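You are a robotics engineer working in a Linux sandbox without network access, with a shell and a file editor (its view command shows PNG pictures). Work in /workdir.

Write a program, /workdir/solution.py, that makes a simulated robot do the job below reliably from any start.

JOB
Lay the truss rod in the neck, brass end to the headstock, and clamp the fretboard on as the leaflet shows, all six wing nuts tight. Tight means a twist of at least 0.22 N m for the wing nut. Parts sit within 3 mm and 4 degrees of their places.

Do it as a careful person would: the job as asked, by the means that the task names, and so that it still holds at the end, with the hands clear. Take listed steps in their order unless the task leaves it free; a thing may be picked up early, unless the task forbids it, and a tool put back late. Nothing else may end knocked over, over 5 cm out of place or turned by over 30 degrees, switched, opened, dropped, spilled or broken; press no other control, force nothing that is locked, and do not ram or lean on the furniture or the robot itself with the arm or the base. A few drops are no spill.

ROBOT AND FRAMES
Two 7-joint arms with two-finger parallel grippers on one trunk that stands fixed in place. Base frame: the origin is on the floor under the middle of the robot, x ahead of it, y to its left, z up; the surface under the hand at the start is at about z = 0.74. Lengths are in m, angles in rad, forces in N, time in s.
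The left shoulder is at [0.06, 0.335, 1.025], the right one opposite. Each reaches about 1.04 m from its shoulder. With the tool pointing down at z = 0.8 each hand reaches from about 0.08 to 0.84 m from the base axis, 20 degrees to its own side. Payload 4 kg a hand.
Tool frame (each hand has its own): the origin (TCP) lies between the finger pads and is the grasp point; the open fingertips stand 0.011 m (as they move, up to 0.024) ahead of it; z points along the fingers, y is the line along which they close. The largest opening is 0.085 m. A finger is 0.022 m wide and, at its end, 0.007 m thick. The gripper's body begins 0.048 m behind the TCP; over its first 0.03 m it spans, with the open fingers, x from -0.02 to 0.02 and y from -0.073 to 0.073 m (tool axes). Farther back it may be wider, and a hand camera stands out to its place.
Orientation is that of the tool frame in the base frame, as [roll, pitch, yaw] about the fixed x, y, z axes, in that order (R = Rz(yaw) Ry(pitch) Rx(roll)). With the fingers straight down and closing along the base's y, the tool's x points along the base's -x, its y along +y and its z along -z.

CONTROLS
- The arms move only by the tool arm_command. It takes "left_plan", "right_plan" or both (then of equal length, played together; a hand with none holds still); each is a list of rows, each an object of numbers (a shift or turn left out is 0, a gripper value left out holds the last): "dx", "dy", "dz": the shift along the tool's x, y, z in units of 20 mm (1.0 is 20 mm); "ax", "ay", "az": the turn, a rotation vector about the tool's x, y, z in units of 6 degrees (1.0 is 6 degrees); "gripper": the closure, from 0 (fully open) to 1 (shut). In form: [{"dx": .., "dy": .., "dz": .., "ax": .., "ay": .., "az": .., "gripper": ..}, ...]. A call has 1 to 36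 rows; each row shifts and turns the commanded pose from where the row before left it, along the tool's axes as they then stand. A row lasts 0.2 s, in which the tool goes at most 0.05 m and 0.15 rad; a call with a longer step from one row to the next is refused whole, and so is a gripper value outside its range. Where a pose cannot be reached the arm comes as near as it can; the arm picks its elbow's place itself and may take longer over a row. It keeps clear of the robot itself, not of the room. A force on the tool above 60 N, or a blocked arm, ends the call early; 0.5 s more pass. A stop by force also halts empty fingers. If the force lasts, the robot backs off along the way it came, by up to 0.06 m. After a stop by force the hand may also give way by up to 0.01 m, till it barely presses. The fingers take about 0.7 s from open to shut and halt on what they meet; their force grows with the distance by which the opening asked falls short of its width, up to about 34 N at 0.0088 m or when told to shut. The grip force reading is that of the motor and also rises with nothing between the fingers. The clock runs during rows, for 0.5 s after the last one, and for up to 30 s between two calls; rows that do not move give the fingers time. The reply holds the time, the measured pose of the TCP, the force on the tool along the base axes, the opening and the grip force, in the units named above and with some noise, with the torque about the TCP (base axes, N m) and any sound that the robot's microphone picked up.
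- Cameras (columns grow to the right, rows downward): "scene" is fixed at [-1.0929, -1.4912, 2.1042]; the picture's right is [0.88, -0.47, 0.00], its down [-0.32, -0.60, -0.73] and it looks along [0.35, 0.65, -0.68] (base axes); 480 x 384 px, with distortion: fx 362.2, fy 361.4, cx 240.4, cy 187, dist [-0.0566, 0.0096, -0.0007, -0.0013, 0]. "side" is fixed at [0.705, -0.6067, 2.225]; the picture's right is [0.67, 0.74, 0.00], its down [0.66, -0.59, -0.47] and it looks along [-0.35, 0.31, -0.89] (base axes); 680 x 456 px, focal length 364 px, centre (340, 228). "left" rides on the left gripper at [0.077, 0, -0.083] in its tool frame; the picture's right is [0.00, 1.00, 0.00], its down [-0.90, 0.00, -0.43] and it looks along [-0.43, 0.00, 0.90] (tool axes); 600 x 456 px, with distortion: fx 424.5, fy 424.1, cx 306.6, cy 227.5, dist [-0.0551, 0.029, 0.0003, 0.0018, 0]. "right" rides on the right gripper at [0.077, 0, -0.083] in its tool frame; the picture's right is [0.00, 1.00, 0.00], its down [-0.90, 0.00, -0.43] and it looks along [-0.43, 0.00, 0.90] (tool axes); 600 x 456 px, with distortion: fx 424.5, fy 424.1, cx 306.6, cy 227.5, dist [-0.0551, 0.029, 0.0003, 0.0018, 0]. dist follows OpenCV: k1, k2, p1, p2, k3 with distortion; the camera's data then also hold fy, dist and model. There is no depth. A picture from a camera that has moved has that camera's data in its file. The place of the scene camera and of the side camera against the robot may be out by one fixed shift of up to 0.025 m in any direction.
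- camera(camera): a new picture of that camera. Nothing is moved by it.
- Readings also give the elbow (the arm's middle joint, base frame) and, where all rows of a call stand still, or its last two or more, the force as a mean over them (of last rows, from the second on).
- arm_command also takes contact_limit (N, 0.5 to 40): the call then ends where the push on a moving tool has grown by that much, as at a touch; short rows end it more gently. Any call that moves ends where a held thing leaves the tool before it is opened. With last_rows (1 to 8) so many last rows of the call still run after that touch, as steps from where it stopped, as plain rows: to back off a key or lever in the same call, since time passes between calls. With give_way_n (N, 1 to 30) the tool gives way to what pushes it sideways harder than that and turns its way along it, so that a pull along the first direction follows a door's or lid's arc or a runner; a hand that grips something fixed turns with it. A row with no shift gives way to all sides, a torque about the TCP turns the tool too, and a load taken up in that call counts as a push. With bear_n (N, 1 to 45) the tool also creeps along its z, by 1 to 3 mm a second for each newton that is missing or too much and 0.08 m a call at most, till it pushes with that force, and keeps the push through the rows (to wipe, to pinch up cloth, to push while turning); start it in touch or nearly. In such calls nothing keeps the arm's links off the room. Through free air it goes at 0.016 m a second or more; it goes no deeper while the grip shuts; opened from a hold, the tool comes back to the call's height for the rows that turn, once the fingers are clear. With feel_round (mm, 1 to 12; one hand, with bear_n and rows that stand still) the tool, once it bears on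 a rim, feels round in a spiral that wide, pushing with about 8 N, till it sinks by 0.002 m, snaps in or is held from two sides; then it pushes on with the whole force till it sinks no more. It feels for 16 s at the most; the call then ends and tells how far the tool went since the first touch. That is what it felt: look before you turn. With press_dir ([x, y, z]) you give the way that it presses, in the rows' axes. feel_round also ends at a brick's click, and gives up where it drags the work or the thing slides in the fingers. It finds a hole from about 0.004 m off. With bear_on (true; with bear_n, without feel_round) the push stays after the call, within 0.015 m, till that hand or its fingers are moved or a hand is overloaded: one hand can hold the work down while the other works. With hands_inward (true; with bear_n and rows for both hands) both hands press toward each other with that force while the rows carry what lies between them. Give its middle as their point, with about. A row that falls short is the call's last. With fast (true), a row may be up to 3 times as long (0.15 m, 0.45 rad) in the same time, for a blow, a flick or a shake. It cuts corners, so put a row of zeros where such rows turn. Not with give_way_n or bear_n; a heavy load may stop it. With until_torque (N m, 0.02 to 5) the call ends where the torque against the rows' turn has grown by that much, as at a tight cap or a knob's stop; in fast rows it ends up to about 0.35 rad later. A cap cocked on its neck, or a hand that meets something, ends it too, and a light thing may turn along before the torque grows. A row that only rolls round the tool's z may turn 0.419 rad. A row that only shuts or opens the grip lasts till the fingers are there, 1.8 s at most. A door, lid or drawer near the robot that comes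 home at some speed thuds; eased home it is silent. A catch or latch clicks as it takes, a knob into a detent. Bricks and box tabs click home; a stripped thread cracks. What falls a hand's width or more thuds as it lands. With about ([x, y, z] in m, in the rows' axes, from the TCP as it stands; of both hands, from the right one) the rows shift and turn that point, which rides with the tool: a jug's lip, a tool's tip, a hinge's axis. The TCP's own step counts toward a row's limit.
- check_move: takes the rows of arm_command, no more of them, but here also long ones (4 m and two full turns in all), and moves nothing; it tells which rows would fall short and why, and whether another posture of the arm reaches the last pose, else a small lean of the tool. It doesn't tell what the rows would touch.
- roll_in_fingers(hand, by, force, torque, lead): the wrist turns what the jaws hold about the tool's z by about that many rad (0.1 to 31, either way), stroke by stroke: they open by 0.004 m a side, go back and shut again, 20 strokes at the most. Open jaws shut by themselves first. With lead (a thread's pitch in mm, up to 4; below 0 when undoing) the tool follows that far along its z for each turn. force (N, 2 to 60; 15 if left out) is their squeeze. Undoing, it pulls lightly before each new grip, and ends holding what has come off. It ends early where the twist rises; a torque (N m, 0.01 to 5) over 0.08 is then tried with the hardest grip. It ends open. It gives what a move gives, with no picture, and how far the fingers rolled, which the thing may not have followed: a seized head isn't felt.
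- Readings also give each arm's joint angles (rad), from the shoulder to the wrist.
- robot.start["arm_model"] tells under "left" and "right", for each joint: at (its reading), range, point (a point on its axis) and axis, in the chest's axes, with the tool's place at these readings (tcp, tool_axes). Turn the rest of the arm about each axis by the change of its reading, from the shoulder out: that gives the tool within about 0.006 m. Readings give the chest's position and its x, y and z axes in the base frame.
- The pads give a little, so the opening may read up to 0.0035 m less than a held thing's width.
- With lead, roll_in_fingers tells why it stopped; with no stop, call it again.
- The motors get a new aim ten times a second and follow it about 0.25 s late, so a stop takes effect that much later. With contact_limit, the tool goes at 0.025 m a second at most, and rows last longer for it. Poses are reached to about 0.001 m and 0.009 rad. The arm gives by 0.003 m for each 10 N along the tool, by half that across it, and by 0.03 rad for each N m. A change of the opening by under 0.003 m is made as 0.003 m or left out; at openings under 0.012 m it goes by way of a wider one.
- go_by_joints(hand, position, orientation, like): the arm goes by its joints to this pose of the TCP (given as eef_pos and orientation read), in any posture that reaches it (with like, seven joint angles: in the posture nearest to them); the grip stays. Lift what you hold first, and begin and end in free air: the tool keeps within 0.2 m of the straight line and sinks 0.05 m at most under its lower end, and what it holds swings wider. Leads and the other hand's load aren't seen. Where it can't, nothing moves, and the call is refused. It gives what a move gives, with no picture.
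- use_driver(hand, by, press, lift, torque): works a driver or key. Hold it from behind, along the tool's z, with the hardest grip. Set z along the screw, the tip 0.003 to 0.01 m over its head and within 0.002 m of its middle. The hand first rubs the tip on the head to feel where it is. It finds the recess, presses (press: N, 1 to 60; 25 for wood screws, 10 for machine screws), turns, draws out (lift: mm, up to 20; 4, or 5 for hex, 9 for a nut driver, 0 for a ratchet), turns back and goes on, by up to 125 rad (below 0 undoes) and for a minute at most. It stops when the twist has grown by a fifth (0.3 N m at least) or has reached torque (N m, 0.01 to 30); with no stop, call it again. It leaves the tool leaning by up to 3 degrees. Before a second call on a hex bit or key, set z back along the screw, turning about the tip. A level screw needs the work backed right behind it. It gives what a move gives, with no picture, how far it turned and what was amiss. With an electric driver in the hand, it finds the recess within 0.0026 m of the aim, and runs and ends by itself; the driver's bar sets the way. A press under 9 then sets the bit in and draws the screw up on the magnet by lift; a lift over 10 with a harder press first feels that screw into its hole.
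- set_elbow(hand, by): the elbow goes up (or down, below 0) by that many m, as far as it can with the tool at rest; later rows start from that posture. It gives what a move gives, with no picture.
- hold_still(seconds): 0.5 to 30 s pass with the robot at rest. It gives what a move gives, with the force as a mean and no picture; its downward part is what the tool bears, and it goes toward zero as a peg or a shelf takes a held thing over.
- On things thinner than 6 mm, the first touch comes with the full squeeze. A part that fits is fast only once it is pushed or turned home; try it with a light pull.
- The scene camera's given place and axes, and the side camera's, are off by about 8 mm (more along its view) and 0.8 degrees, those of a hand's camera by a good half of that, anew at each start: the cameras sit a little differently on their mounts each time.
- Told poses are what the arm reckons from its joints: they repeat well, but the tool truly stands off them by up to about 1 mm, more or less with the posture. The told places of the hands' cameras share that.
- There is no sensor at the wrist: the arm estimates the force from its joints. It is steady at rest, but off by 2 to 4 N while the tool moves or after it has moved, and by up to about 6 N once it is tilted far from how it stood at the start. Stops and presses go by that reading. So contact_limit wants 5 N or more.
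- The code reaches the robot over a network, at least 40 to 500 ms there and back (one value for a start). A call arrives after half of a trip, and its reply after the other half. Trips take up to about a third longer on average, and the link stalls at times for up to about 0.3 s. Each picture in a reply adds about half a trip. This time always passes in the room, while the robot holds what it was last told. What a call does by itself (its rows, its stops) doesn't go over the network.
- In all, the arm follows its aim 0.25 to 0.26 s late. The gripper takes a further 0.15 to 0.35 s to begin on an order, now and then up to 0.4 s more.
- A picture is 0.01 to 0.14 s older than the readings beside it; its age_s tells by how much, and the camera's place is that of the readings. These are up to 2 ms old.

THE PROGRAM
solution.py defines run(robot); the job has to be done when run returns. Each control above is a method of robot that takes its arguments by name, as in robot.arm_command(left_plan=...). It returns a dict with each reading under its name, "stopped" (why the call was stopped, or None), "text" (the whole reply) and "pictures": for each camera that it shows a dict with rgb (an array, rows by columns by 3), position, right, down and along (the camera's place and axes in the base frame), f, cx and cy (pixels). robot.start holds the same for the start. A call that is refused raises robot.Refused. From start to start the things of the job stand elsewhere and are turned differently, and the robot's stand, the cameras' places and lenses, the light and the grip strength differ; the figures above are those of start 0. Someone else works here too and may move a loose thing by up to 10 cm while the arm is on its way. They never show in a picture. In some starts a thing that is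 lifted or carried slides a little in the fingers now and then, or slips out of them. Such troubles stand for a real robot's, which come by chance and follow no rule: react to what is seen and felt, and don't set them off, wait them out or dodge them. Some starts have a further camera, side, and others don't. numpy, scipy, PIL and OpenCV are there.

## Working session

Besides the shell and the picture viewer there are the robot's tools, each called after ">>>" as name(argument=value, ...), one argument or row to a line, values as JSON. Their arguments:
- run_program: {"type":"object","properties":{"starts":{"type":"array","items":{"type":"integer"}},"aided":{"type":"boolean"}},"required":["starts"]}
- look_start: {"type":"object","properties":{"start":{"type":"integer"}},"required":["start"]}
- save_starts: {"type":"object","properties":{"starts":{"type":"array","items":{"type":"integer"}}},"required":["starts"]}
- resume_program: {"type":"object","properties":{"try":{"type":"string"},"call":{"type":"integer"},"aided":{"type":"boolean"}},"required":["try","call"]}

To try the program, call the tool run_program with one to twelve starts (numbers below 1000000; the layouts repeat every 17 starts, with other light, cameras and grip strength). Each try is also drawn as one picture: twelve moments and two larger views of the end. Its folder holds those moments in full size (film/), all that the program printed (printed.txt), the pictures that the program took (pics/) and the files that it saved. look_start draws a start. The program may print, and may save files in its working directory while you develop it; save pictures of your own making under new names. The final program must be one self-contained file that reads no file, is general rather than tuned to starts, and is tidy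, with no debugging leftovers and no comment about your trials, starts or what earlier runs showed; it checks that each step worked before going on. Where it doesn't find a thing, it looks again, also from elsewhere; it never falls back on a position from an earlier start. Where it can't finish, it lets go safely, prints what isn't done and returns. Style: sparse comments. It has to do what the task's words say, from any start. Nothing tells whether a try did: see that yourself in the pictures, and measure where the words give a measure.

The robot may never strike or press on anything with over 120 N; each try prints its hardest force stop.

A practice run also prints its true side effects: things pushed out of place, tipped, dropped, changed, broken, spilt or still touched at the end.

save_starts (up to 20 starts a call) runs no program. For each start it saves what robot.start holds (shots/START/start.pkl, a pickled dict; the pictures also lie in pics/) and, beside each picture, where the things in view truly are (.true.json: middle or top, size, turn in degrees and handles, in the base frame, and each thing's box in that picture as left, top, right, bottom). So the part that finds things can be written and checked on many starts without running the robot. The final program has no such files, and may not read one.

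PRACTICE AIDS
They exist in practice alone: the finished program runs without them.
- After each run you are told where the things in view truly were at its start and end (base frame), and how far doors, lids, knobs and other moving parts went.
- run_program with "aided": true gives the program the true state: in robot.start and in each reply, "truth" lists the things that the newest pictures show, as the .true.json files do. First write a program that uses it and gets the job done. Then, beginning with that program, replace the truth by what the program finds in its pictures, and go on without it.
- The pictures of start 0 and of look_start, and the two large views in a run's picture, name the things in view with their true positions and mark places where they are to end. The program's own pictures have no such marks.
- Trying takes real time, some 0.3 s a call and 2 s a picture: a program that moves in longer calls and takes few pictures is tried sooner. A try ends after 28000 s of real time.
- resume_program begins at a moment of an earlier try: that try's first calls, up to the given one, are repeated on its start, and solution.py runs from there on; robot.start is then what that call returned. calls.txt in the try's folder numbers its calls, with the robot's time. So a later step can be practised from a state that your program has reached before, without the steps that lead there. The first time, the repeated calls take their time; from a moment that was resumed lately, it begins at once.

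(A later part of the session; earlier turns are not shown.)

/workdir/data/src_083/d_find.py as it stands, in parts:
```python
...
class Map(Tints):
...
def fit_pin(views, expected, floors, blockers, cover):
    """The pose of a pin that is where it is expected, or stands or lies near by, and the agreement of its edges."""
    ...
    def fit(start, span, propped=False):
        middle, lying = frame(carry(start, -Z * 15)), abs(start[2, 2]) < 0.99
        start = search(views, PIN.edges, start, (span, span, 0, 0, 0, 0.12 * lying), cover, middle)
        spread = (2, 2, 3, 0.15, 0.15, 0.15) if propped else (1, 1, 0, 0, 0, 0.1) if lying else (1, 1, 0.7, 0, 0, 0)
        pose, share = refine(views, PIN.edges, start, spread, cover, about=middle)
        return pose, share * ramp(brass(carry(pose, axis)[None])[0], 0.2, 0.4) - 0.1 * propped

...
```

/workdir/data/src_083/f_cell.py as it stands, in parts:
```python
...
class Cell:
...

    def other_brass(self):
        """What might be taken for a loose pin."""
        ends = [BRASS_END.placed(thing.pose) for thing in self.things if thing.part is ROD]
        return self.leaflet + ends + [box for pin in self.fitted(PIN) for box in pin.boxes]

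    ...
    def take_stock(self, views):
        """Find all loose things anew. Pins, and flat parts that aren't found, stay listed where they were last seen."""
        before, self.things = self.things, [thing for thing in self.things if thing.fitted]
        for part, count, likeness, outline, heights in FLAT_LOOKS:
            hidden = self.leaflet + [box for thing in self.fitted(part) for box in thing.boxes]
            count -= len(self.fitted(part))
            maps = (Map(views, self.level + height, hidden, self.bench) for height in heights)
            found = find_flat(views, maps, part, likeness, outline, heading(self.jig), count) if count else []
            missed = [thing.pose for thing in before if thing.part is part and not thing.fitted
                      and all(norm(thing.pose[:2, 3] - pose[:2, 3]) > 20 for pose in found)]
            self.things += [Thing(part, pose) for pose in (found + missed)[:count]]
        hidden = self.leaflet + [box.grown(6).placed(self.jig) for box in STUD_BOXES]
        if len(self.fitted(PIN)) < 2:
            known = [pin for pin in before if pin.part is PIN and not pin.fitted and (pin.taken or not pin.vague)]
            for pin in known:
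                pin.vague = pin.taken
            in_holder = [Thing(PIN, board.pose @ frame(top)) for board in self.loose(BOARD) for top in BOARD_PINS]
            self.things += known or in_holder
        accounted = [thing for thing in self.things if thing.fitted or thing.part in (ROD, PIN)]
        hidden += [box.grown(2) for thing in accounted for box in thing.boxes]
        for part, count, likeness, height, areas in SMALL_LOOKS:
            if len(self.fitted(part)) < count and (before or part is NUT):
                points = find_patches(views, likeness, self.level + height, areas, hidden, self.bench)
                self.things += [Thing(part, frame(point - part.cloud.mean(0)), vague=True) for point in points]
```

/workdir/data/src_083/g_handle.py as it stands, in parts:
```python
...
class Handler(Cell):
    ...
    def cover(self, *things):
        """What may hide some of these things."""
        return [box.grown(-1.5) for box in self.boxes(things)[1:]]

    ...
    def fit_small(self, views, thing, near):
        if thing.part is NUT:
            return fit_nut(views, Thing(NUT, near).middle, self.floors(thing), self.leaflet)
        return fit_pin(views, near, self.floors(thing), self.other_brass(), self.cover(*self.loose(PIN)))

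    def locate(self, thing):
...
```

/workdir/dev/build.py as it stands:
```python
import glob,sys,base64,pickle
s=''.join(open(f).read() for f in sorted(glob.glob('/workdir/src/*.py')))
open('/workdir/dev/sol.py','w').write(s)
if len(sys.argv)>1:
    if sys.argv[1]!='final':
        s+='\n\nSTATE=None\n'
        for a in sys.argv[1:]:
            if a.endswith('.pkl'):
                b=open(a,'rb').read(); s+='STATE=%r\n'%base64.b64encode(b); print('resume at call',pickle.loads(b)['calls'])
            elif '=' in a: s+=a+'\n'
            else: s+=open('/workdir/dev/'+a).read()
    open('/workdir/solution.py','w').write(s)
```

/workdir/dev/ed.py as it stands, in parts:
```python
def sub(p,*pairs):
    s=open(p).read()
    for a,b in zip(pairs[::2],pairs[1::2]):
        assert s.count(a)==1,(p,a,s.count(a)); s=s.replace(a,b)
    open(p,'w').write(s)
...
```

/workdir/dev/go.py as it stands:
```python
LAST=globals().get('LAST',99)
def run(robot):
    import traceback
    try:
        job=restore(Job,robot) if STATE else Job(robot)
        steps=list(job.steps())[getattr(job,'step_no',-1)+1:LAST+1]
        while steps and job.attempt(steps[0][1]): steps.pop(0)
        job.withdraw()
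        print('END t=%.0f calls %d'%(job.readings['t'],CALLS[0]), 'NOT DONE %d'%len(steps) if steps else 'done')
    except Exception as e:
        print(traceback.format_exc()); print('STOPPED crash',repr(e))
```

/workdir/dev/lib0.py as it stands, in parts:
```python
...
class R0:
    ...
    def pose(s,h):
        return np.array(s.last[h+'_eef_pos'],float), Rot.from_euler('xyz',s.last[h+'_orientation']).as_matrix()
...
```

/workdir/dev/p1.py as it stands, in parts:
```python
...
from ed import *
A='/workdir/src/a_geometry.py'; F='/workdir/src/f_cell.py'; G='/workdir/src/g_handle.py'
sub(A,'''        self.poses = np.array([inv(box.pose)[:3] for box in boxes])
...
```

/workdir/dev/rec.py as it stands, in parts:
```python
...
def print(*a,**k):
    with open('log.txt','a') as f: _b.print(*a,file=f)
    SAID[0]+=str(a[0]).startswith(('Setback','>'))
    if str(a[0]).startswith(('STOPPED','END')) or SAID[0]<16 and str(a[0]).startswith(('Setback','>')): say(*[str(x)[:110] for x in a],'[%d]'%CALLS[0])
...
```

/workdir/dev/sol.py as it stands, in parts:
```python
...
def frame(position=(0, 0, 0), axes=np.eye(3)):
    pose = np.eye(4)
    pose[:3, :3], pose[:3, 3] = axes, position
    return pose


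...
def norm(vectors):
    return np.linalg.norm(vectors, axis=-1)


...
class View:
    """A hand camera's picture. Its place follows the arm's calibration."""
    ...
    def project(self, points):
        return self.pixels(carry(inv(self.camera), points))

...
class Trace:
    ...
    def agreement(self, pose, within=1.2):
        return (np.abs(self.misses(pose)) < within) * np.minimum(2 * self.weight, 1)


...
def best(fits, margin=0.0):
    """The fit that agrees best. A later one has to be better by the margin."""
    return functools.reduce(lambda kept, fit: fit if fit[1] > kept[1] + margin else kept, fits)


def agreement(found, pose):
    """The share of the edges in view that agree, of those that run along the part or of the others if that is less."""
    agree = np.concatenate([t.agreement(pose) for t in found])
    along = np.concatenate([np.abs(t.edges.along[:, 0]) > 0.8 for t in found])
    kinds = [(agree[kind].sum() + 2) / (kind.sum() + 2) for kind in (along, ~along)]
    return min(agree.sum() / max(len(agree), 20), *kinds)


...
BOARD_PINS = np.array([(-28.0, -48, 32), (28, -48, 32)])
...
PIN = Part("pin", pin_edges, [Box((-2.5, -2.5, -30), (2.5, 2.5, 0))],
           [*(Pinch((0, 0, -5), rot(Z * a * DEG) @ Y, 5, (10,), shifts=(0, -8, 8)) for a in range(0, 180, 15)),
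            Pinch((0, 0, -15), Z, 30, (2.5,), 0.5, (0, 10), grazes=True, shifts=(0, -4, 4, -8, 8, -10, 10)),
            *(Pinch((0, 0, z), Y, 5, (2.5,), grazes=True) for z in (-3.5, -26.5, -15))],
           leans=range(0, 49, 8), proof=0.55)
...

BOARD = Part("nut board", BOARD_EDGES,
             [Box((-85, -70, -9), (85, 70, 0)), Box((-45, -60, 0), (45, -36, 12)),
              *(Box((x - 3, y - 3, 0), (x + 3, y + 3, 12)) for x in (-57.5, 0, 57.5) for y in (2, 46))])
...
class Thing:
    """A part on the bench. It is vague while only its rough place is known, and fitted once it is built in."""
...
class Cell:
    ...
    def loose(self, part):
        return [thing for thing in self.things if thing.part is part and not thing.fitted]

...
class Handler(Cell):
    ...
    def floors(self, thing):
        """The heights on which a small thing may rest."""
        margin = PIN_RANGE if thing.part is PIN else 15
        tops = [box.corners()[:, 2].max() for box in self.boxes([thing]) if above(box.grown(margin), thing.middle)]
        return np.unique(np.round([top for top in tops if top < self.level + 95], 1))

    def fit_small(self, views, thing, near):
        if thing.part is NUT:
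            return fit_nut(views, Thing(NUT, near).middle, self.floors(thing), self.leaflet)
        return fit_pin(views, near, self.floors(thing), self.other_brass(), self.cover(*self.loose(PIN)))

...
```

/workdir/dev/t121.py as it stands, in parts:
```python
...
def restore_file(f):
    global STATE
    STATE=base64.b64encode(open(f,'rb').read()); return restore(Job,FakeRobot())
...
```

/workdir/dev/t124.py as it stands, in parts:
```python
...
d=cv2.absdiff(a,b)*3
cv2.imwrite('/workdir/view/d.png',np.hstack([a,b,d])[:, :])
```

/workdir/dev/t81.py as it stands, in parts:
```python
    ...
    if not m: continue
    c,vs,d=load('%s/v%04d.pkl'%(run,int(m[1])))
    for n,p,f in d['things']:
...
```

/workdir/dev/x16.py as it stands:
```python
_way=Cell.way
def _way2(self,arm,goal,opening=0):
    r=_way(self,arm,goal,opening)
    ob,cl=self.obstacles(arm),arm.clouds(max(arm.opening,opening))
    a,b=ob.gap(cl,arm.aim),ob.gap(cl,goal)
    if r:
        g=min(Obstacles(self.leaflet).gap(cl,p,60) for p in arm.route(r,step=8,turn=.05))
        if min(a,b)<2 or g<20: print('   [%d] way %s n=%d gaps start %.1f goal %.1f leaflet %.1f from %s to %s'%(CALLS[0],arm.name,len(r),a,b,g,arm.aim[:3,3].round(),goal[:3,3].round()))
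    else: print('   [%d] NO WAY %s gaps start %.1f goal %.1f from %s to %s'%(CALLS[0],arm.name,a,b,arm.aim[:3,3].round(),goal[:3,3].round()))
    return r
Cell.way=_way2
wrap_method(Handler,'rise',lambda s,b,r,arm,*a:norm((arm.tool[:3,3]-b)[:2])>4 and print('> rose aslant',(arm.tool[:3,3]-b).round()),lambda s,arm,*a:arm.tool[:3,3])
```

```bash
cd /workdir && sed -n 1,125p runs/083_start138/log.txt | cut -c1-210
```

```text
## step -1 set_up call 0 t=0
   [70] stock boar(556,-320,746) rod(768,288,744) fret(690,282,760) caul(675,-210,751) bar(900,-296,746) bar(817,-347,746) bar(749,-31,746) pin(600,-348,765) pin(600,-292,765) nut(742,-195,751) nut(752,-461,751
## step 0 lay_rod call 71 t=102
  [75] take truss rod [767.15 288.48 748.26] yaw 91.9 tilt 0.0 left: width 6 open 18 lean 0 twist 1.5 stretch 709 cost 1.5 -> goal tilt 0 lean 0 twist 1.1
     got width 6.0
   [94] in hand, 3 views: share 1.00 slid 1.9 [ 0.2 -0.1 -1.1 -0.   0.1 -0.1]
   [115] seated truss rod False share 0.77 off 10.1 [-0.1 -0.8  5.4 -1.3 -0.   0.1]
Setback: the truss rod does not lie in its place.
   [119] seated truss rod False share 0.77 off 8.9 [ 0.2 -1.4  4.1 -1.3 -0.   0.1]
   [153] stock boar(556,-320,746) rod(557,64,787) fret(690,282,760) caul(675,-210,751) bar(900,-296,745) bar(817,-347,746) bar(749,-31,746) pin(600,-348,765) pin(600,-292,765) nut(501,-462,751) nut(753,-461,751
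  [159] take truss rod [556.84  63.72 791.72] yaw 90.1 tilt 2.2 left: width 6 open 18 lean 0 twist 1.0 stretch 594 cost 3.8 -> goal tilt 0 lean 2 twist 1.0
     got width 6.0
   [179] in hand, 3 views: share 1.00 slid 5.3 [ 0.2  0.2  2.2 -0.   0.7 -0. ]
   [197] seated truss rod True share 0.85 off 0.5 [ 0.1  0.1  0.4 -0.  -0.  -0. ]
## step 1 put call 198 t=302
   [212] locate pin True share 0.68 at [ 600. -291.  766.] moved 0.5
  [212] take pin [ 600.19 -291.48  780.88] yaw 90.0 tilt 0.0 right: width 5 open 17 lean 0 twist -0.1 stretch 547 cost 0.5 -> goal tilt 0 lean 0 twist -0.1
   [219] stopped: stopped in row 5 (right hand): the held thing left the tool; the commanded pose is now the measured one
Setback: the pin slipped out of the fingers.
   [241] stock boar(556,-320,746) fret(690,282,760) caul(675,-210,751) bar(900,-296,746) bar(817,-347,746) bar(749,-31,745) pin(600,-348,765) pin(600,-293,811) nut(742,-195,751) nut(752,-461,751) nut(416,-380,7
   [249] locate pin True share 0.81 at [ 599. -292.  764.] moved 47.2
  [249] take pin [ 599.48 -291.82  778.58] yaw 0.0 tilt 0.0 right: width 5 open 17 lean 0 twist -0.1 stretch 546 cost 0.5 -> goal tilt 0 lean 0 twist -0.1
   [256] stopped: stopped in row 5 (right hand): the held thing left the tool; the commanded pose is now the measured one
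Setback: the pin slipped out of the fingers.
   [294] stock boar(556,-320,745) fret(690,282,760) caul(675,-210,751) bar(817,-347,746) bar(900,-297,745) bar(748,-31,745) pin(600,-348,765) pin(598,-292,808) nut(501,-462,751) nut(753,-462,751) nut(742,-194,7
  [302] take pin [ 599.94 -347.88  780.82] yaw 90.0 tilt 0.0 right: width 5 open 17 lean 0 twist -1.3 stretch 545 cost 0.6 -> goal tilt 0 lean 0 twist -0.1
     got width 4.7
   [313] in hand, 1 views: share 0.55 slid 0.6 [ 0.2 -0.4  0.   0.  -1.2 -0.1]
   [316] lowered True: off [ 0.2  0.2 -0.1] F [0.4 0.6 2.1]
   [322] seated pin True share 1.00 off 0.3 [-0.2  0.2 -0.1  0.   0.  -0. ]
## step 2 put call 323 t=492
   [337] locate pin False share 0.04 at [712. 119. 770.] moved 0.0
Setback: the pin is not where it was.
   [357] stock boar(556,-320,746) fret(690,282,760) caul(675,-210,751) bar(900,-297,746) bar(817,-347,746) bar(749,-31,746) pin(598,-292,808) nut(742,-195,751) nut(752,-461,751) nut(416,-380,751) nut(502,-461,7
   [365] locate pin True share 0.79 at [ 600. -292.  764.] moved 44.7
  [365] take pin [ 599.64 -291.8   778.7 ] yaw 0.0 tilt 0.0 right: width 5 open 17 lean 16 twist -0.1 stretch 457 cost 1.3 -> goal tilt 0 lean 16 twist -0.1
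   [372] stopped: stopped in row 5 (right hand): the held thing left the tool; the commanded pose is now the measured one
Setback: the pin slipped out of the fingers.
   [410] stock boar(556,-320,746) fret(690,282,760) caul(675,-210,751) bar(900,-296,745) bar(817,-347,746) bar(749,-31,745) pin(600,-293,808) nut(501,-462,751) nut(753,-462,751) nut(742,-194,751) nut(667,-502,7
   [422] locate pin True share 0.57 at [ 600. -292.  778.] moved 30.1
  [422] take pin [ 599.64 -292.19  793.18] yaw 0.0 tilt 0.0 right: width 5 open 17 lean 16 twist -0.1 stretch 459 cost 1.3 -> goal tilt 0 lean 16 twist -0.1
Setback: the jaws closed to 0 mm on the pin.
   [452] stock boar(556,-320,746) fret(690,282,760) caul(675,-210,751) bar(900,-296,746) bar(817,-347,746) bar(749,-31,746) pin(599,-292,778) nut(742,-195,751) nut(752,-461,751) nut(416,-380,751) nut(502,-461,7
   [464] locate pin False share 0.47 at [ 599. -292.  778.] moved 0.0
Setback: the pin is not where it was.
   [502] stock boar(556,-320,746) fret(690,282,760) caul(674,-210,751) bar(817,-347,746) bar(900,-297,745) bar(748,-31,745) pin(599,-292,778) nut(501,-462,751) nut(753,-462,751) nut(742,-194,751) nut(667,-503,7
   [516] locate pin False share 0.04 at [710. 119. 770.] moved 0.0
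Setback: the pin is not where it was.
   [536] stock boar(556,-320,746) fret(690,282,760) caul(675,-210,751) bar(900,-296,746) bar(817,-347,746) bar(749,-31,746) pin(599,-292,778) nut(742,-195,751) nut(752,-461,751) nut(416,-380,751) nut(502,-461,7
   [544] locate pin True share 0.67 at [ 599. -292.  764.] moved 14.5
  [544] take pin [ 598.99 -292.18  778.65] yaw 0.0 tilt 0.0 right: width 5 open 17 lean 16 twist -0.1 stretch 456 cost 1.3 -> goal tilt 0 lean 16 twist -0.1
     got width 4.7
   [555] in hand, 1 views: share 0.40 slid 0.6 [ 0.1 -0.3 -0.1  0.  -0.6  0. ]
   [555] NO WAY left gaps start 25.0 goal 24.9 from [430. 560. 990.] to [495. 143. 898.]
   [555] NO WAY left gaps start 25.0 goal 24.5 from [430. 560. 990.] to [459. 180. 898.]
   [559] in hand, 2 views: share 0.50 slid 2.6 [ 1.8 -0.2 -2.  -0.  -1.  -0. ]
   [562] lowered True: off [-0.   0.2  0.2] F [2.5 0.8 3.2]
   [570] seated pin True share 0.96 off 0.4 [-0.1 -0.  -0.4  0.  -0.  -0. ]
## step 3 put call 571 t=850
  [575] take fretboard [690.23 286.73 762.84] yaw 85.1 tilt 0.0 left: width 50 open 60 lean 10 twist 1.5 stretch 639 cost 1.2 -> goal tilt 0 lean 10 twist 0.9
     got width 49.9
   [590] NO WAY right gaps start 25.0 goal 25.0 from [ 557. -152.  891.] to [ 545. -166.  885.]
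   [590] NO WAY right gaps start 25.0 goal 25.0 from [ 557. -152.  891.] to [ 558. -169.  885.]
   [590] NO WAY right gaps start 25.0 goal 25.0 from [ 557. -152.  891.] to [ 571. -166.  885.]
   [594] in hand, 3 views: share 0.84 slid 0.8 [ 0.1 -0.1  0.1 -0.  -0.1 -0.1]
   [606] in hand, 1 views: share 1.00 slid 0.9 [-0.5  0.1 -0.1  0.  -0.   0.1]
   [606] lowered True: off [ 0.5 -0.4  7. ] F [0.8 0.2 3.6]
   [614] seated fretboard True share 0.97 off 1.0 [ 0.2 -0.6  0.2  0.   0.  -0.1]
## step 4 put call 615 t=922
  [629] take caul [ 674.61 -209.77  762.47] yaw 88.2 tilt 0.0 right: width 50 open 60 lean 0 twist 1.4 stretch 625 cost 1.2 -> goal tilt 0 lean 0 twist 0.9
     got width 49.9
   [648] in hand, 3 views: share 0.86 slid 1.3 [ 0.1  0.  -0.2  0.  -0.  -0.1]
   [653] in hand, 1 views: share 0.94 slid 0.6 [ 0.  -0.   0.3 -0.  -0.1  0.1]
   [653] lowered True: off [ 0.4 -0.4 -0.4] F [ 1.1  0.6 -0.8]
   [661] seated caul True share 0.98 off 1.8 [ 0.2  0.8 -0.9 -0.1 -0.  -0.2]
## step 5 put call 662 t=998
  [672] take clamp bar [748.43 -30.45 751.74] yaw 97.0 tilt 1.7 left: width 25 open 37 lean 20 twist 1.1 stretch 723 cost 2.0 -> goal tilt 0 lean 20 twist -0.8
     got width 24.7
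   [685] in hand, 1 views: share 0.79 slid 3.1 [-1.2 -0.   1.4  0.   1.3 -0.1]
   [685] NO WAY right gaps start 25.0 goal 20.5 from [ 430. -560.  990.] to [457. -12. 944.]
   [689] in hand, 2 views: share 0.54 slid 1.5 [-0.7 -0.1  1.1 -0.1  0.1 -0. ]
   [692] lowered True: off [0.1 0.4 0.4] F [-1.1 -1.   2.2]
   [700] seated clamp bar True share 0.73 off 0.7 [ 0.2  0.3  0.4  0.   0.2 -0.1]
## step 6 put call 701 t=1070
  [705] take clamp bar [ 816.75 -346.2   751.12] yaw 63.7 tilt 0.0 right: width 25 open 37 lean 20 twist 1.3 stretch 717 cost 2.2 -> goal tilt 0 lean 20 twist -0.8
     got width 24.7
   [716] in hand, 1 views: share 0.64 slid 1.8 [ 0.1 -0.  -1.3  0.   0.5 -0. ]
   [719] lowered True: off [ 0.   0.8 -0. ] F [1.2 2.6 1.5]
   [727] seated clamp bar True share 0.92 off 1.2 [ 0.5  0.5  0.5  0.  -0.3  0. ]
## step 7 put call 728 t=1118
  [734] take clamp bar [ 899.9  -296.15  750.97] yaw 101.3 tilt 0.0 right: width 25 open 69 lean 30 twist -0.8 stretch 717 cost 4.9 -> goal tilt 0 lean 30 twist -1.0
   [740] right rows 2 {} -> [ 895.02 -292.61  777.93] lean 31 miss [ 1.45 -0.57 10.32 -0.38 -0.72  0.02] joints [ 0.19  1.34  0.07  0.48  0.37  0.96 -0.93] F [-0.1  0.4  9.4]
   [742] right rows 1 {} -> [ 873.12 -279.62  796.04] lean 29 miss [ -1.93  -0.04 -10.49   0.3    1.02  -0.07] joints [ 0.21  1.25  0.06  0.6   0.36  0.95 -0.95] F [ 0.6  1.9 -1.7]
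Setback: the right hand was stopped on its way: the arm fell short.
   [780] stock boar(555,-320,745) bar(901,-296,745) nut(501,-462,751) nut(753,-461,751) nut(742,-194,751) nut(667,-502,751) nut(415,-381,751) nut(370,-214,751)
  [784] take clamp bar [ 900.98 -296.15  750.74] yaw 128.5 tilt 0.0 right: width 25 open 44 lean 30 twist -0.8 stretch 715 cost 3.8 -> goal tilt 0 lean 30 twist -1.0
   [784] way right n=1 gaps start 25.0 goal 18.3 leaflet 18.3 from [ 857. -298.  811.] to [ 866. -264.  806.]
     got width 24.7
   [795] in hand, 1 views: share 0.75 slid 2.8 [-0.3  0.  -0.8  0.1  1.1  0.4]
   [799] in hand, 2 views: share 0.80 slid 2.9 [ 0.2  0.1 -0.5  0.1 -0.   0.4]
   [802] lowered True: off [-0.2 -0.2  0.2] F [1.  0.8 4.2]
   [810] seated clamp bar True share 1.00 off 0.7 [ 0.4 -0.5 -0.2 -0.   0.1  0.1]
## step 8 run_down call 811 t=1250
  [821] take wing nut [ 379.5  -214.37  748.43] yaw -84.3 tilt 90.0 left: width 39 open 51 lean 30 twist 1.7 stretch 585 cost 2.6 -> goal tilt 0 lean 60 twist 1.2
     got width 38.7
   [839] unwound left [ 0.35  0.94  0.01  2.15  1.26 -1.04 -0.06] -> [-0.07  0.15 -0.07  1.89  0.02  0.26 -0.01] at [ 633.  335. 1090.]
  [849] take wing nut [397.   -74.63 739.96] yaw 3.2 tilt 0.0 right: width 17 open 29 lean 0 twist 2.5 stretch 429 cost 0.9 -> goal tilt 0 lean 0 twist 0.0
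     got width 16.9
   [860] in hand, 1 views: share 0.86 slid 1.0 [-0.7 -0.   0.1  0.   1.  -0. ]
## step 9 run_down call 888 t=1443
  [896] take wing nut [ 732.93 -197.96  748.31] yaw 115.6 tilt 90.0 right: width 18 open 30 lean 0 twist -1.3 stretch 698 cost 1.2 -> goal tilt 90 lean 0 twist 2.3
     got width 17.2
  [920] take wing nut [400.58  84.82 748.45] yaw -1.2 tilt 90.0 right: width 38 open 50 lean 54 twist 1.1 stretch 373 cost 2.7 -> goal tilt 0 lean 36 twist 0.8
     grazed after 1.9 F [2.  0.2 1.6]
     got width 38.5
  [946] take wing nut [396.16   0.35 740.22] yaw 3.4 tilt 0.0 right: width 17 open 29 lean 0 twist -0.7 stretch 477 cost 0.6 -> goal tilt 0 lean 0 twist 0.1
     got width 16.9
   [959] in hand, 1 views: share 0.85 slid 1.1 [ 0.2 -0.  -0.3  0.   2.2  0.5]
## step 10 run_down call 987 t=1688
  [995] take wing nut [ 405.8  -377.31  748.44] yaw 71.5 tilt 90.0 right: width 39 open 51 lean 30 twist -0.1 stretch 521 cost 2.4 -> goal tilt 0 lean 60 twist 1.2
     got width 38.7
  [1018] take wing nut [396.89  74.47 740.16] yaw -0.8 tilt 0.0 left: width 17 open 29 lean 0 twist 2.5 stretch 429 cost 0.9 -> goal tilt 0 lean 0 twist -0.0
     got width 16.9
   [1030] in hand, 1 views: share 0.89 slid 0.9 [-0.1 -0.   0.3  0.   1.5 -0. ]
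## step 11 run_down call 1058 t=1869
```

View /workdir/view/audit.png

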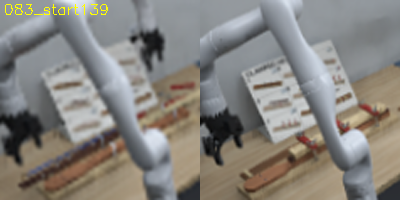

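```bash
cd /workdir && grep -n "def fit_pin" -B32 -A48 src/d_find.py; ls runs/083_start138/v04[0-6]*; cat dev/pv.py | cut -c1-220
```

```text
219-    for target in (Z, -Z, axis * (1, 1, 0)):
220-        if angle_between(axis, target) < within:
221-            axes = swing(axis, target) @ axes
222-    pose = frame(carry(pose, Z * 12) - 12 * axes[:, 2], axes)
223-    return shifted(pose, -Z * 0.7 * afloat(pose, floors)) if abs(afloat(pose, floors)) < 3 else pose
224-
225-
226-def find_wings(views, pose, blockers=()):
227-    """A standing nut turned to where its wings show best. The agreement is blind to wings that are seen edge on."""
228-    axes = np.array([pose[:3, :3] @ rot(Z * yaw * DEG) for yaw in range(0, 180, 2)])
229-    places = np.tile(pose[:3, 3], (len(axes), 1))
230-    scores = sum(nut_scores(view, nut_maps(view, blockers), places, axes) for view in views)
231-    return frame(pose[:3, 3], axes[scores.argmax()])
232-
233-
234-def fit_nut(views, point, floors, blockers=()):
235-    """The pose of a wing nut near a point, and the agreement of its edges."""
236-    fits, chance, maps = [], np.random.default_rng(0), [nut_maps(view, blockers) for view in views]
237-    for _ in range(2):
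238-        for lies in NUT_LIES:
239-            found = search_nut(views, maps, point, floors, lies, chance)
240-            for start in (found, rested(found, floors, 25 * DEG)):
241-                pose, share = refine(views, NUT_EDGES, start, (1, 1, 1, 0.1, 0.1, 0.1), reaches=(4, 3, 2))
242-                fits.append((pose, share - 0.05 * max(abs(afloat(pose, floors)) - 1.5, 0)))
243-        pose, share = best(fits)
244-        if share > 0.72:
245-            break
246-    score = np.mean([nut_scores(view, seen, pose[None, :3, 3], pose[None, :3, :3]) for view, seen in zip(views, maps)])
247-    pose = rested(pose, floors, 8 * DEG)
248-    return find_wings(views, pose, blockers) if abs(pose[2, 2]) > 0.99 else pose, share * ramp(score, 30, 50)
249-
250-
251:def fit_pin(views, expected, floors, blockers, cover):
252-    """The pose of a pin that is where it is expected, or stands or lies near by, and the agreement of its edges."""
253-    maps = [cv2.dilate(brass_like(Tints(cv2.GaussianBlur(view.image, (0, 0), 1.2))) * view.free_mask(blockers), None)
254-            for view in views]
255-    offsets = np.mgrid[-PIN_RANGE:PIN_RANGE:2, -PIN_RANGE:PIN_RANGE:2].reshape(2, -1).T
256-    spots, axis = carry(expected, -Z * 15)[:2] + offsets, np.linspace(-Z * 2, -Z * 28, 7)
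257-
258-    def brass(points):
259-        return np.mean([sample(seen, view.project(points)).mean(1) for view, seen in zip(views, maps)], 0)
260-
261-    def likeliest(lies, count):
262-        found = []
263-        for floor, lie in itertools.product(floors, lies):
264-            places = np.c_[spots, np.full(len(spots), floor)]
265-            scores = brass(places[:, None] + carry(lie, axis)) - norm(offsets) / 400
266-            found.append((scores.max(), shifted(lie, places[scores.argmax()])))
267-        return [pose for _, pose in sorted(found, key=lambda item: -item[0])[:count]]
268-
269-    def fit(start, span, propped=False):
270-        middle, lying = frame(carry(start, -Z * 15)), abs(start[2, 2]) < 0.99
271-        start = search(views, PIN.edges, start, (span, span, 0, 0, 0, 0.12 * lying), cover, middle)
272-        spread = (2, 2, 3, 0.15, 0.15, 0.15) if propped else (1, 1, 0, 0, 0, 0.1) if lying else (1, 1, 0.7, 0, 0, 0)
273-        pose, share = refine(views, PIN.edges, start, spread, cover, about=middle)
274-        return pose, share * ramp(brass(carry(pose, axis)[None])[0], 0.2, 0.4) - 0.1 * propped
275-
276-    fits = [fit(expected, 6)]
277-    if fits[0][1] < 0.6:
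278-        lies = [flat(0, 0, 2.5, yaw * DEG) @ PIN_LYING for yaw in range(0, 180, 10)]
279-        lying = likeliest(lies, 5)
280-        fits += [fit(start, 3) for start in likeliest([frame(Z * 30)], 3) + lying]
281-        slants = [frame(-Z * 15, rot(Y * angle)) @ frame(Z * 15) for angle in both_ways((20, 45))]
282-        fits += [fit(start @ slant, 3, True) for start in lying[:3] for slant in slants]
283-    return best(fits)
284-
285-
286-# For each flat part: how many there are, its colour, its outline, and the heights at which its top may lie.
287-FLAT_LOOKS = [(BOARD, 1, board_like, rectangle(-85, 85, 70), (9,)),
288-              (ROD, 1, rod_like, rectangle(-196, 196, 3.5), (9, 30, 52)),
289-              (FRETBOARD, 1, fretboard_like, TAPER, (23, 6, 40, 60)),
290-              (CAUL, 1, caul_like, rectangle(-220, 220, 25), (24, 50, 82)),
291-              (BAR, 3, bar_like, rectangle(-62, 62, 12.5), (12, 36, 60, 95))]
292-# For each small part: how many there are, its colour, its height, and the area that it covers in a picture.
293-SMALL_LOOKS = [(NUT, 6, steel_like, 11, (100, 900)), (PIN, 2, brass_like, 30, (15, 260))]
294-
295-
296-def either_way(pose):
297-    return pose, pose @ flat(0, 0, 0, np.pi)
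298-
299-
runs/083_start138/v0402.pkl
runs/083_start138/v0406.pkl
runs/083_start138/v0410.pkl
runs/083_start138/v0414.pkl
runs/083_start138/v0418.pkl
runs/083_start138/v0422.pkl
runs/083_start138/v0426.pkl
runs/083_start138/v0438.pkl
runs/083_start138/v0442.pkl
runs/083_start138/v0448.pkl
runs/083_start138/v0452.pkl
runs/083_start138/v0456.pkl
runs/083_start138/v0460.pkl
runs/083_start138/v0464.pkl
"""Views from a run's pics folder, with nominal mounts."""
from off import *
import os,re
def picfiles(run):
    return sorted([f for f in glob.glob(run+'/pics/*.png') if not os.path.basename(f).startswith('000')],key=lambda f:int(os.path.basename(f).split('_')[0]))
def pview(c,f,opening=85):
    j=json.load(open(f[:-3]+'json')); arm=getattr(c,f[:-4].split('_')[-1])
    w=View.__new__(View); w.arm=arm; w.opening=opening; w.rgb=cv2.imread(f)[...,::-1].copy()
    cam=frame(np.array(j['position'])*1000,rot(rotvec(np.array([j['right'],j['down'],j['along']]).T)))
    w.told=cam@inv(MOUNT); w.focal=np.array([j['f'],j.get('fy',j['f'])]); w.centre=np.array([j['cx'],j['cy']]); w.lens=np.array(j.get('dist',[0]*5),float); w.size=np.array(w.rgb.shape[1::-1]); w.name=os.path.basename(f)
    return w
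def survey_of(run):
    c=Cell(FakeRobot()); vs=[pview(c,f) for f in picfiles(run)[:4]]
    for arm in c.arms: arm.bench_colour=bench_colour([v for v in vs if v.arm is arm],740)
    c.bench=find_bench(vs,740)
    return c,vs
def boxes_on(v,boxes,col=(0,255,0),im=None):
    im=v.rgb[...,::-1].copy() if im is None else im
    for b in boxes:
        C=b.corners()
        for i in range(8):
            for j in range(i):
                if bin(i^j).count('1')==1:
                    P=np.linspace(C[i],C[j],30); L=carry(inv(v.camera),P); ok=(L[:,2]>20)&(np.abs(L[:,:2]/L[:,2:]).max(1)<1.2)
                    if ok.sum()>1: cv2.polylines(im,[np.int32(v.pixels(L[ok]))],False,col,1,cv2.LINE_AA)
    return im
```

```bash
cd /workdir/dev && cat off.py | cut -c1-240; cat > t125.py <<'EOF'
from t121 import *
run='/workdir/runs/083_start138'
j=restore_file(run+'/ck_02.pkl')
def load(n):
    d=pickle.load(open(run+'/v%04d.pkl'%n,'rb')); v=View.__new__(View); x=d['views'][0]
    v.__dict__.update({k:y for k,y in x.items() if k not in('png','arm')}); v.rgb=cv2.imdecode(x['png'],1); v.arm=getattr(j,x['arm']); return v,d
ims=[]
for n in (361,365,418,422,460,464,540,544):
    v,d=load(n); u=v.project(np.array([[600,-292,765.]]))[0].astype(int)
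    im=v.rgb[max(u[1]-70,0):u[1]+70,max(u[0]-70,0):u[0]+70,::-1]
    im=cv2.resize(im,(350,350),interpolation=cv2.INTER_CUBIC); cv2.putText(im,str(n),(4,16),0,.6,(0,255,255),1); ims.append(im)
    print(n,[(t[0],t[1][:3,3].round(1)) for t in d['things'] if t[0] in('pin','nut board')])
cv2.imwrite('/workdir/view/d.png',np.vstack([np.hstack(ims[:4]),np.hstack(ims[4:])]))
EOF
python3 t125.py
```

```text
import sys,pickle,glob,json,time; sys.path.insert(0,'/workdir/dev')
from sol import *
import sol
np.set_printoptions(precision=2,suppress=True,linewidth=200)
class FakeRobot:
    def __init__(s): s.start=pickle.load(open('/workdir/shots/0/start.pkl','rb'))
def load(f,c=None):
    d=pickle.load(open(f,'rb'))
    if c is None:
        c=Cell(FakeRobot())
        for n,a in d['arms'].items(): getattr(c,n).__dict__.update(a)
    vs=[]
    for v in d['views']:
        w=View.__new__(View); w.__dict__.update(v); w.rgb=cv2.imdecode(v['png'],1); w.arm=getattr(c,v['arm']); vs.append(w)
    return c,vs,d
def draw(view,items,scale=1,crop=None):
    """items: (shape,pose[,colour])"""
    im=cv2.resize(view.rgb[...,::-1].copy(),None,fx=scale,fy=scale,interpolation=cv2.INTER_CUBIC)
    for it in items:
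        for t in traces([view],it[0],it[1],2):
            for uv,a in zip(t.uv,t.agreement(it[1])):
                p=(uv+.5)*scale-.5
                cv2.circle(im,(int(p[0]*16),int(p[1]*16)),12,(0,255,0) if a>.5 else (255,0,255),-1,cv2.LINE_AA,4)
    if crop is not None:
        p,h=crop; u,v=np.int32(view.project(np.array([p]))[0]*scale); h=int(h*scale)
        im=cv2.copyMakeBorder(im,h,h,h,h,0); u=int(np.clip(u,0,600*scale)); v=int(np.clip(v,0,456*scale)); im=im[v:v+2*h,u:u+2*h]
    return im
def sheet(ims,out,cols):
    h=max(i.shape[0] for i in ims); w=max(i.shape[1] for i in ims)
    M=np.zeros(((len(ims)+cols-1)//cols*h,min(cols,len(ims))*w,3),np.uint8)
    for k,i in enumerate(ims):
        r,c=divmod(k,cols); M[r*h:r*h+i.shape[0],c*w:c*w+i.shape[1]]=i
    cv2.imwrite('/workdir/view/'+out,M)
def groups(views,shape,pose,key,reach=4):
    G={}
    for t in traces(views,shape,pose,reach):
        m=t.misses(pose); P=carry(pose,t.points); 
        e=t.edges; out=np.where((((t.view.camera[:3,3]-P)@pose[:3,:3]*e.face).sum(1)>0)[:,None],e.beyond,e.face)
        g=((t.view.project(carry(pose,t.points+out*.1))-t.uv)*t.across).sum(1)*10
        for k in range(len(m)):
            if t.weight[k]>.5 and g[k]>.5*424/norm(P[k]-t.view.camera[:3,3]): G.setdefault(key(pick(e,k)),[]).append(-m[k]/g[k])
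    return {k:(round(float(np.median(v)),2),len(v)) for k,v in sorted(G.items(),key=str) if len(v)>2}
def ortho(view,pose,x0,x1,y0,y1,s,grid=10):
    xs,ys=np.meshgrid(np.arange(x0,x1,1/s),np.arange(y1,y0,-1/s)); P=carry(pose,np.c_[xs.ravel(),ys.ravel(),0*xs.ravel()])
    uv=view.project(P).reshape(*xs.shape,2).astype(np.float32)
    im=cv2.remap(view.rgb,uv[...,0],uv[...,1],cv2.INTER_CUBIC)[...,::-1].copy()
    for x in range(-(-x0//grid)*grid,x1,grid):
        for y in range(-(-y0//grid)*grid,y1,grid): cv2.circle(im,(int((x-x0)*s),int((y1-y)*s)),2 if x==0 or y==0 else 1,(0,0,255),-1)
    return im
361 [('pin', array([ 545.1, -139.7,  807.1])), ('nut board', array([ 552.2, -319.9,  748.4])), ('pin', array([ 598.5, -291.8,  823.4]))]
365 [('pin', array([ 545.1, -139.7,  807.1])), ('nut board', array([ 552.2, -319.9,  748.4])), ('pin', array([ 598.5, -291.8,  823.4]))]
418 [('pin', array([ 545.1, -139.7,  807.1])), ('nut board', array([ 551.7, -319.9,  748.1])), ('pin', array([ 599.7, -292.5,  823.3]))]
422 [('pin', array([ 545.1, -139.7,  807.1])), ('nut board', array([ 551.7, -319.9,  748.1])), ('pin', array([ 599.7, -292.5,  823.3]))]
460 [('pin', array([ 545.1, -139.7,  807.1])), ('nut board', array([ 552. , -319.7,  748.3])), ('pin', array([ 599.3, -292.4,  793.2]))]
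464 [('pin', array([ 545.1, -139.7,  807.1])), ('nut board', array([ 552. , -319.7,  748.3])), ('pin', array([ 599.3, -292.4,  793.2]))]
540 [('pin', array([ 545.1, -139.7,  807.1])), ('nut board', array([ 552.1, -319.8,  748.2])), ('pin', array([ 599.3, -292.4,  793.2]))]
544 [('pin', array([ 545.1, -139.7,  807.1])), ('nut board', array([ 552.1, -319.8,  748.2])), ('pin', array([ 599.3, -292.4,  793.2]))]
```

View /workdir/view/d.png

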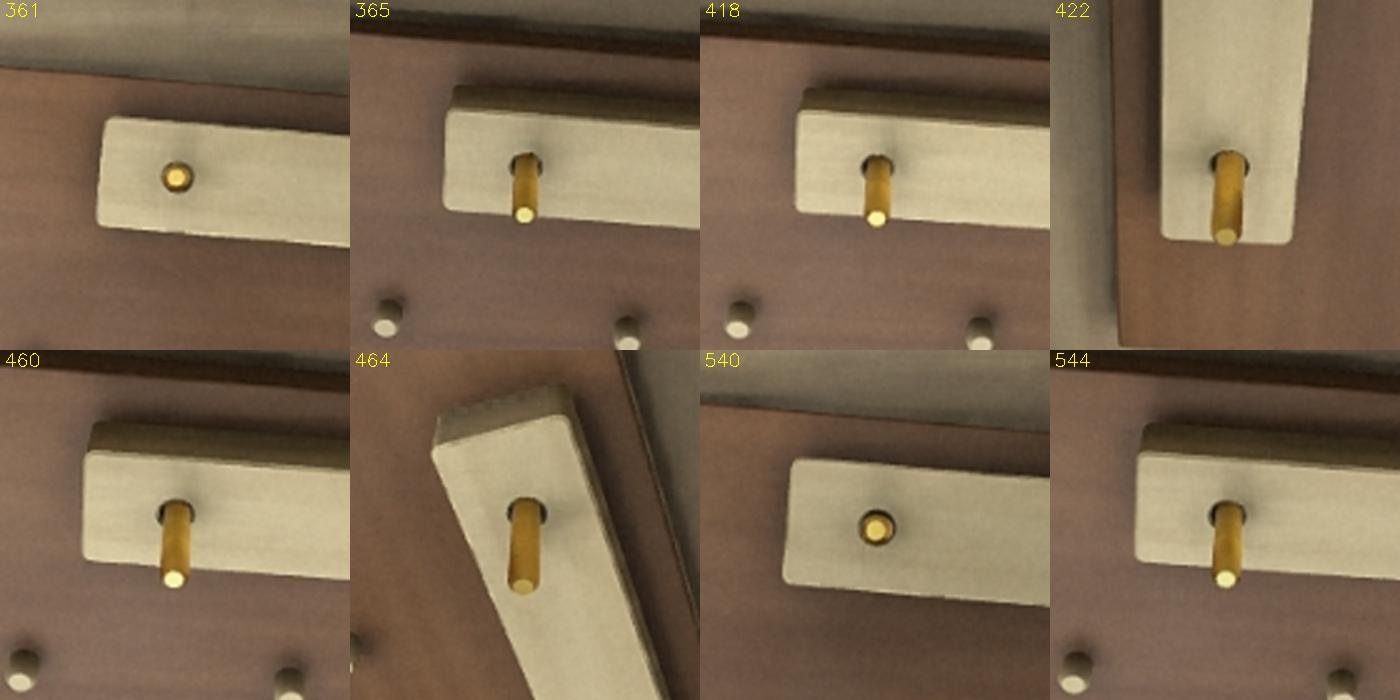

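```bash
cd /workdir/dev && cat > t126.py <<'EOF'
from t121 import *
run='/workdir/runs/083_start138'
j=restore_file(run+'/ck_02.pkl')
def load(n):
    d=pickle.load(open(run+'/v%04d.pkl'%n,'rb')); v=View.__new__(View); x=d['views'][0]
    v.__dict__.update({k:y for k,y in x.items() if k not in('png','arm')}); v.rgb=cv2.imdecode(x['png'],1); v.arm=getattr(j,x['arm']); return v,d
board=j.loose(BOARD)[0]; pin=j.loose(PIN)[0]
print([t.pose[:3,3] for t in j.loose(PIN)])
j.things=[t for t in j.things if t is pin or t not in j.loose(PIN)]
for ns in ((361,365),(414,418),(414,418,422),(456,460,464),(540,544)):
    vs=[load(n)[0] for n in ns]; d=load(ns[-1])[1]
    board.pose=[t[1] for t in d['things'] if t[0]=='nut board'][0]; pin.pose=[t[1] for t in d['things'] if t[0]=='pin' and not t[2]][0]; pin.vague=True
    p,s=j.fit_small(vs,pin,pin.pose); print(ns,'now',p[:3,3].round(1),round(s,2),j.floors(pin))
    for dz in (0,-1,-2):
        seat=board.pose@frame(BOARD_PINS[0]+Z*dz)
        p,s=j.fit_small(vs,pin,seat); print('    seat',seat[:3,3].round(1),p[:3,3].round(1),round(s,2))
EOF
python3 t126.py
```

```text
[array([ 598.5 , -291.77,  823.41]), array([711.91, 118.61, 785.06])]
(361, 365) now [ 599.6 -291.8  778.7] 0.79 [740.1 748.4 760.4 763.3]
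    seat [ 600.2 -347.9  780.4] [ 599.6 -291.8  778.6] 0.79
    seat [ 600.2 -347.9  779.4] [ 599.6 -291.8  778.6] 0.79
    seat [ 600.2 -347.9  778.4] [ 599.6 -291.8  778.6] 0.79
(414, 418) now [ 598.9 -292.2  778.5] 0.64 [740.1 748.1 760.1 763.3]
    seat [ 599.7 -348.   780.1] [ 598.9 -292.2  778.5] 0.64
    seat [ 599.7 -348.   779.1] [ 598.9 -292.2  778.5] 0.64
    seat [ 599.7 -348.   778.1] [ 598.9 -292.2  778.5] 0.64
(414, 418, 422) now [ 599.6 -292.2  793.3] 0.57 [740.1 748.1 760.1 763.3]
    seat [ 599.7 -348.   780.1] [ 599.6 -292.2  793.3] 0.57
    seat [ 599.7 -348.   779.1] [ 599.6 -292.2  793.3] 0.57
    seat [ 599.7 -348.   778.1] [ 599.6 -292.2  793.3] 0.57
(456, 460, 464) now [ 599.8 -292.1  792.8] 0.47 [740.1 748.3 760.3 763.3]
    seat [ 600.  -347.7  780.3] [ 599.8 -292.1  793. ] 0.45
    seat [ 600.  -347.7  779.3] [ 599.8 -292.1  792.9] 0.45
    seat [ 600.  -347.7  778.3] [ 599.8 -292.1  793. ] 0.45
(540, 544) now [ 599.  -292.2  778.6] 0.67 [740.1 748.3 760.2 760.3 763.3]
    seat [ 600.1 -347.8  780.3] [ 599.1 -292.2  778.7] 0.67
    seat [ 600.1 -347.8  779.3] [ 599.1 -292.2  778.7] 0.67
    seat [ 600.1 -347.8  778.3] [ 599.1 -292.2  778.7] 0.67
```

```bash
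cd /workdir/dev && sed -i 's/BOARD_PINS\[0\]/BOARD_PINS[1]/' t126.py && python3 t126.py
```

```text
[array([ 598.5 , -291.77,  823.41]), array([711.91, 118.61, 785.06])]
(361, 365) now [ 599.6 -291.8  778.7] 0.79 [740.1 748.4 760.4 763.3]
    seat [ 600.2 -291.9  780.4] [ 599.5 -291.8  780.6] 0.89
    seat [ 600.2 -291.9  779.4] [ 599.2 -291.8  779.8] 0.67
    seat [ 600.2 -291.9  778.4] [ 599.5 -291.8  778.6] 0.83
(414, 418) now [ 598.9 -292.2  778.5] 0.64 [740.1 748.1 760.1 763.3]
    seat [ 599.8 -292.   780.1] [ 598.9 -292.2  780.4] 0.61
    seat [ 599.8 -292.   779.1] [ 598.7 -292.2  779.7] 0.65
    seat [ 599.7 -292.   778.1] [ 598.9 -292.2  778.5] 0.64
(414, 418, 422) now [ 599.6 -292.2  793.3] 0.57 [740.1 748.1 760.1 763.3]
    seat [ 599.8 -292.   780.1] [ 599.6 -292.2  780.8] 0.85
    seat [ 599.8 -292.   779.1] [ 599.6 -292.2  780.4] 0.73
    seat [ 599.7 -292.   778.1] [ 599.6 -292.2  793.3] 0.57
(456, 460, 464) now [ 599.8 -292.1  792.8] 0.47 [740.1 748.3 760.3 763.3]
    seat [ 599.9 -291.7  780.3] [ 599.7 -292.1  780.9] 0.65
    seat [ 599.9 -291.7  779.3] [ 599.7 -292.1  780.1] 0.86
    seat [ 599.9 -291.7  778.3] [ 599.7 -292.1  779.4] 0.8
(540, 544) now [ 599.  -292.2  778.6] 0.67 [740.1 748.3 760.2 760.3 763.3]
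    seat [ 600.1 -291.8  780.3] [ 599.  -292.2  780.6] 0.76
    seat [ 600.1 -291.8  779.3] [ 599.2 -292.2  779.2] 0.85
    seat [ 600.1 -291.8  778.3] [ 599.  -292.2  778.6] 0.76
```

```bash
cd /workdir && cat > dev/p2.py <<'EOF'
import sys; sys.path.insert(0,'/workdir/dev')
from ed import *
D='/workdir/src/d_find.py'; F='/workdir/src/f_cell.py'; G='/workdir/src/g_handle.py'
sub(D,'''def fit_pin(views, expected, floors, blockers, cover):
    """The pose of a pin that is where it is expected, or stands or lies near by, and the agreement of its edges."""
''','''def fit_pin(views, expected, seats, floors, blockers, cover):
    """The pose of a pin that is where expected, in a seat, or stands or lies near by, and its edges' agreement."""
''','''    fits = [fit(expected, 6)]
    if fits[0][1] < 0.6:
''','''    fits = [fit(start, 6) for start in (expected, *seats) if norm((start - expected)[:2, 3]) < 25]
    if best(fits)[1] < 0.6:
''')
sub(F,'''    def other_brass(self):
''','''    def pin_seats(self):
        return [board.pose @ frame(top) for board in self.loose(BOARD) for top in BOARD_PINS]

    def other_brass(self):
''','''            in_holder = [Thing(PIN, board.pose @ frame(top)) for board in self.loose(BOARD) for top in BOARD_PINS]
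            self.things += known or in_holder
''','''            self.things += known or [Thing(PIN, seat) for seat in self.pin_seats()]
''')
sub(G,'''        return fit_pin(views, near, self.floors(thing), self.other_brass(), self.cover(*self.loose(PIN)))
''','''        cover = self.cover(*self.loose(PIN))
        return fit_pin(views, near, self.pin_seats(), self.floors(thing), self.other_brass(), cover)
''')
EOF
python3 dev/p2.py && python3 dev/build.py && cd dev && python3 t126.py | grep now; grep -n "def best" -A6 ../src/*.py; cd ..; grep -n "Setback" -B6 -A3 runs/083_start134/log.txt runs/083_start144/log.txt | cut -c19-220
```

```text
(361, 365) now [ 599.5 -291.8  780.6] 0.89 [740.1 748.4 760.4 763.3]
(414, 418) now [ 598.9 -292.2  780.4] 0.61 [740.1 748.1 760.1 763.3]
(414, 418, 422) now [ 599.6 -292.2  780.8] 0.85 [740.1 748.1 760.1 763.3]
(456, 460, 464) now [ 599.7 -292.1  780.9] 0.65 [740.1 748.3 760.3 763.3]
(540, 544) now [ 599.  -292.2  780.6] 0.76 [740.1 748.3 760.2 760.3 763.3]
../src/b_views.py:258:def best(fits, margin=0.0):
../src/b_views.py-259-    """The fit that agrees best. A later one has to be better by the margin."""
../src/b_views.py-260-    return functools.reduce(lambda kept, fit: fit if fit[1] > kept[1] + margin else kept, fits)
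../src/b_views.py-261-
../src/b_views.py-262-
../src/b_views.py-263-def agreement(found, pose):
../src/b_views.py-264-    """The share of the edges in view that agree, of those that run along the part or of the others if that is less."""
--
../src/d_find.py:42:        def best_at(yaw):
../src/d_find.py-43-            inside = cv2.fillPoly(np.zeros((2 * half + 1,) * 2, np.uint8), corners(yaw, half), 1, shift=4)
../src/d_find.py-44-            around = (cv2.distanceTransform(1 - inside, cv2.DIST_L2, 3) <= band / self.step) - inside
../src/d_find.py-45-            kernel = np.float32(inside / inside.sum() - 0.5 * around / around.sum())
../src/d_find.py-46-            score = cv2.filter2D(like, -1, kernel, borderType=cv2.BORDER_CONSTANT)
../src/d_find.py-47-            return float(score.max()), yaw, np.unravel_index(score.argmax(), score.shape)
../src/d_find.py-48-
log.txt-57-## step 7 put call 328 t=575
log.txt-58-  [334] take clamp bar [ 915.69 -379.16  751.41] yaw 94.4 tilt 0.0 right: width 25 open 69 lean 40 twist -0.8 stretch 703 cost 4.7 -> goal tilt 0 lean 40 twist -1.0
log.txt-59-     got width 24.9
log.txt-60-   [345] in hand, 1 views: share 0.68 slid 4.4 [ 3.6  0.1  2.1 -0.2 -0.6  0.3]
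log.txt-61-   [345] NO WAY left gaps start 25.0 goal 20.8 from [430. 560. 990.] to [589.  83. 990.]
log.txt-62-   [349] in hand, 2 views: share 0.33 slid 3.8 [ 3.3 -0.1  1.4 -0.1  0.2  0.3]
log.txt:63:Setback: the clamp bar is not seen in the hand.
log.txt-64-   [395] stock boar(556,-370,746) bar(921,-383,746) nut(782,-242,751) nut(398,-434,751) nut(541,-352,751) nut(439,-325,751) nut(531,-292,751) nut(300,-97,751)
log.txt-65-  [399] take clamp bar [ 920.78 -382.81  751.41] yaw 139.0 tilt 0.0 right: width 25 open 37 lean 40 twist -0.8 stretch 709 cost 2.4 -> goal tilt 0 lean 40 twist -1.0
log.txt-66-     got width 24.9

log.txt-57-     got width 24.8
log.txt-58-   [334] in hand, 1 views: share 0.86 slid 1.5 [-0.6 -0.1 -0.5  0.   0.8 -0.1]
log.txt-59-   [337] lowered True: off [0.9 0.3 0.1] F [-0.5 -0.7  2. ]
log.txt-60-   [345] seated clamp bar True share 1.00 off 1.0 [ 0.5  0.7 -0.4  0.  -0.1  0. ]
log.txt-61-## step 7 put call 346 t=573
log.txt-62-   [356] locate clamp bar False share 0.04 at [ 900. -238.  746.] moved 0.0
log.txt:63:Setback: the clamp bar is not where it was.
log.txt-64-   [394] stock boar(549,-155,746) bar(921,-188,746) nut(808,-71,751) nut(750,-220,751) nut(359,126,751) nut(471,-248,751) nut(600,-301,751) nut(308,-3,751)
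log.txt-65-  [398] take clamp bar [ 920.62 -188.15  751.21] yaw 13.4 tilt 0.0 right: width 25 open 37 lean 30 twist 0.1 stretch 711 cost 2.0 -> goal tilt 0 lean 30 twist 1.1
log.txt-66-     got width 24.8
```

```bash
cd /workdir && sed -i "s/^    else: print('   \[%d\] NO WAY.*$//" dev/x16.py && python3 dev/build.py rec.py go.py x16.py
```

```text
(no output)
```

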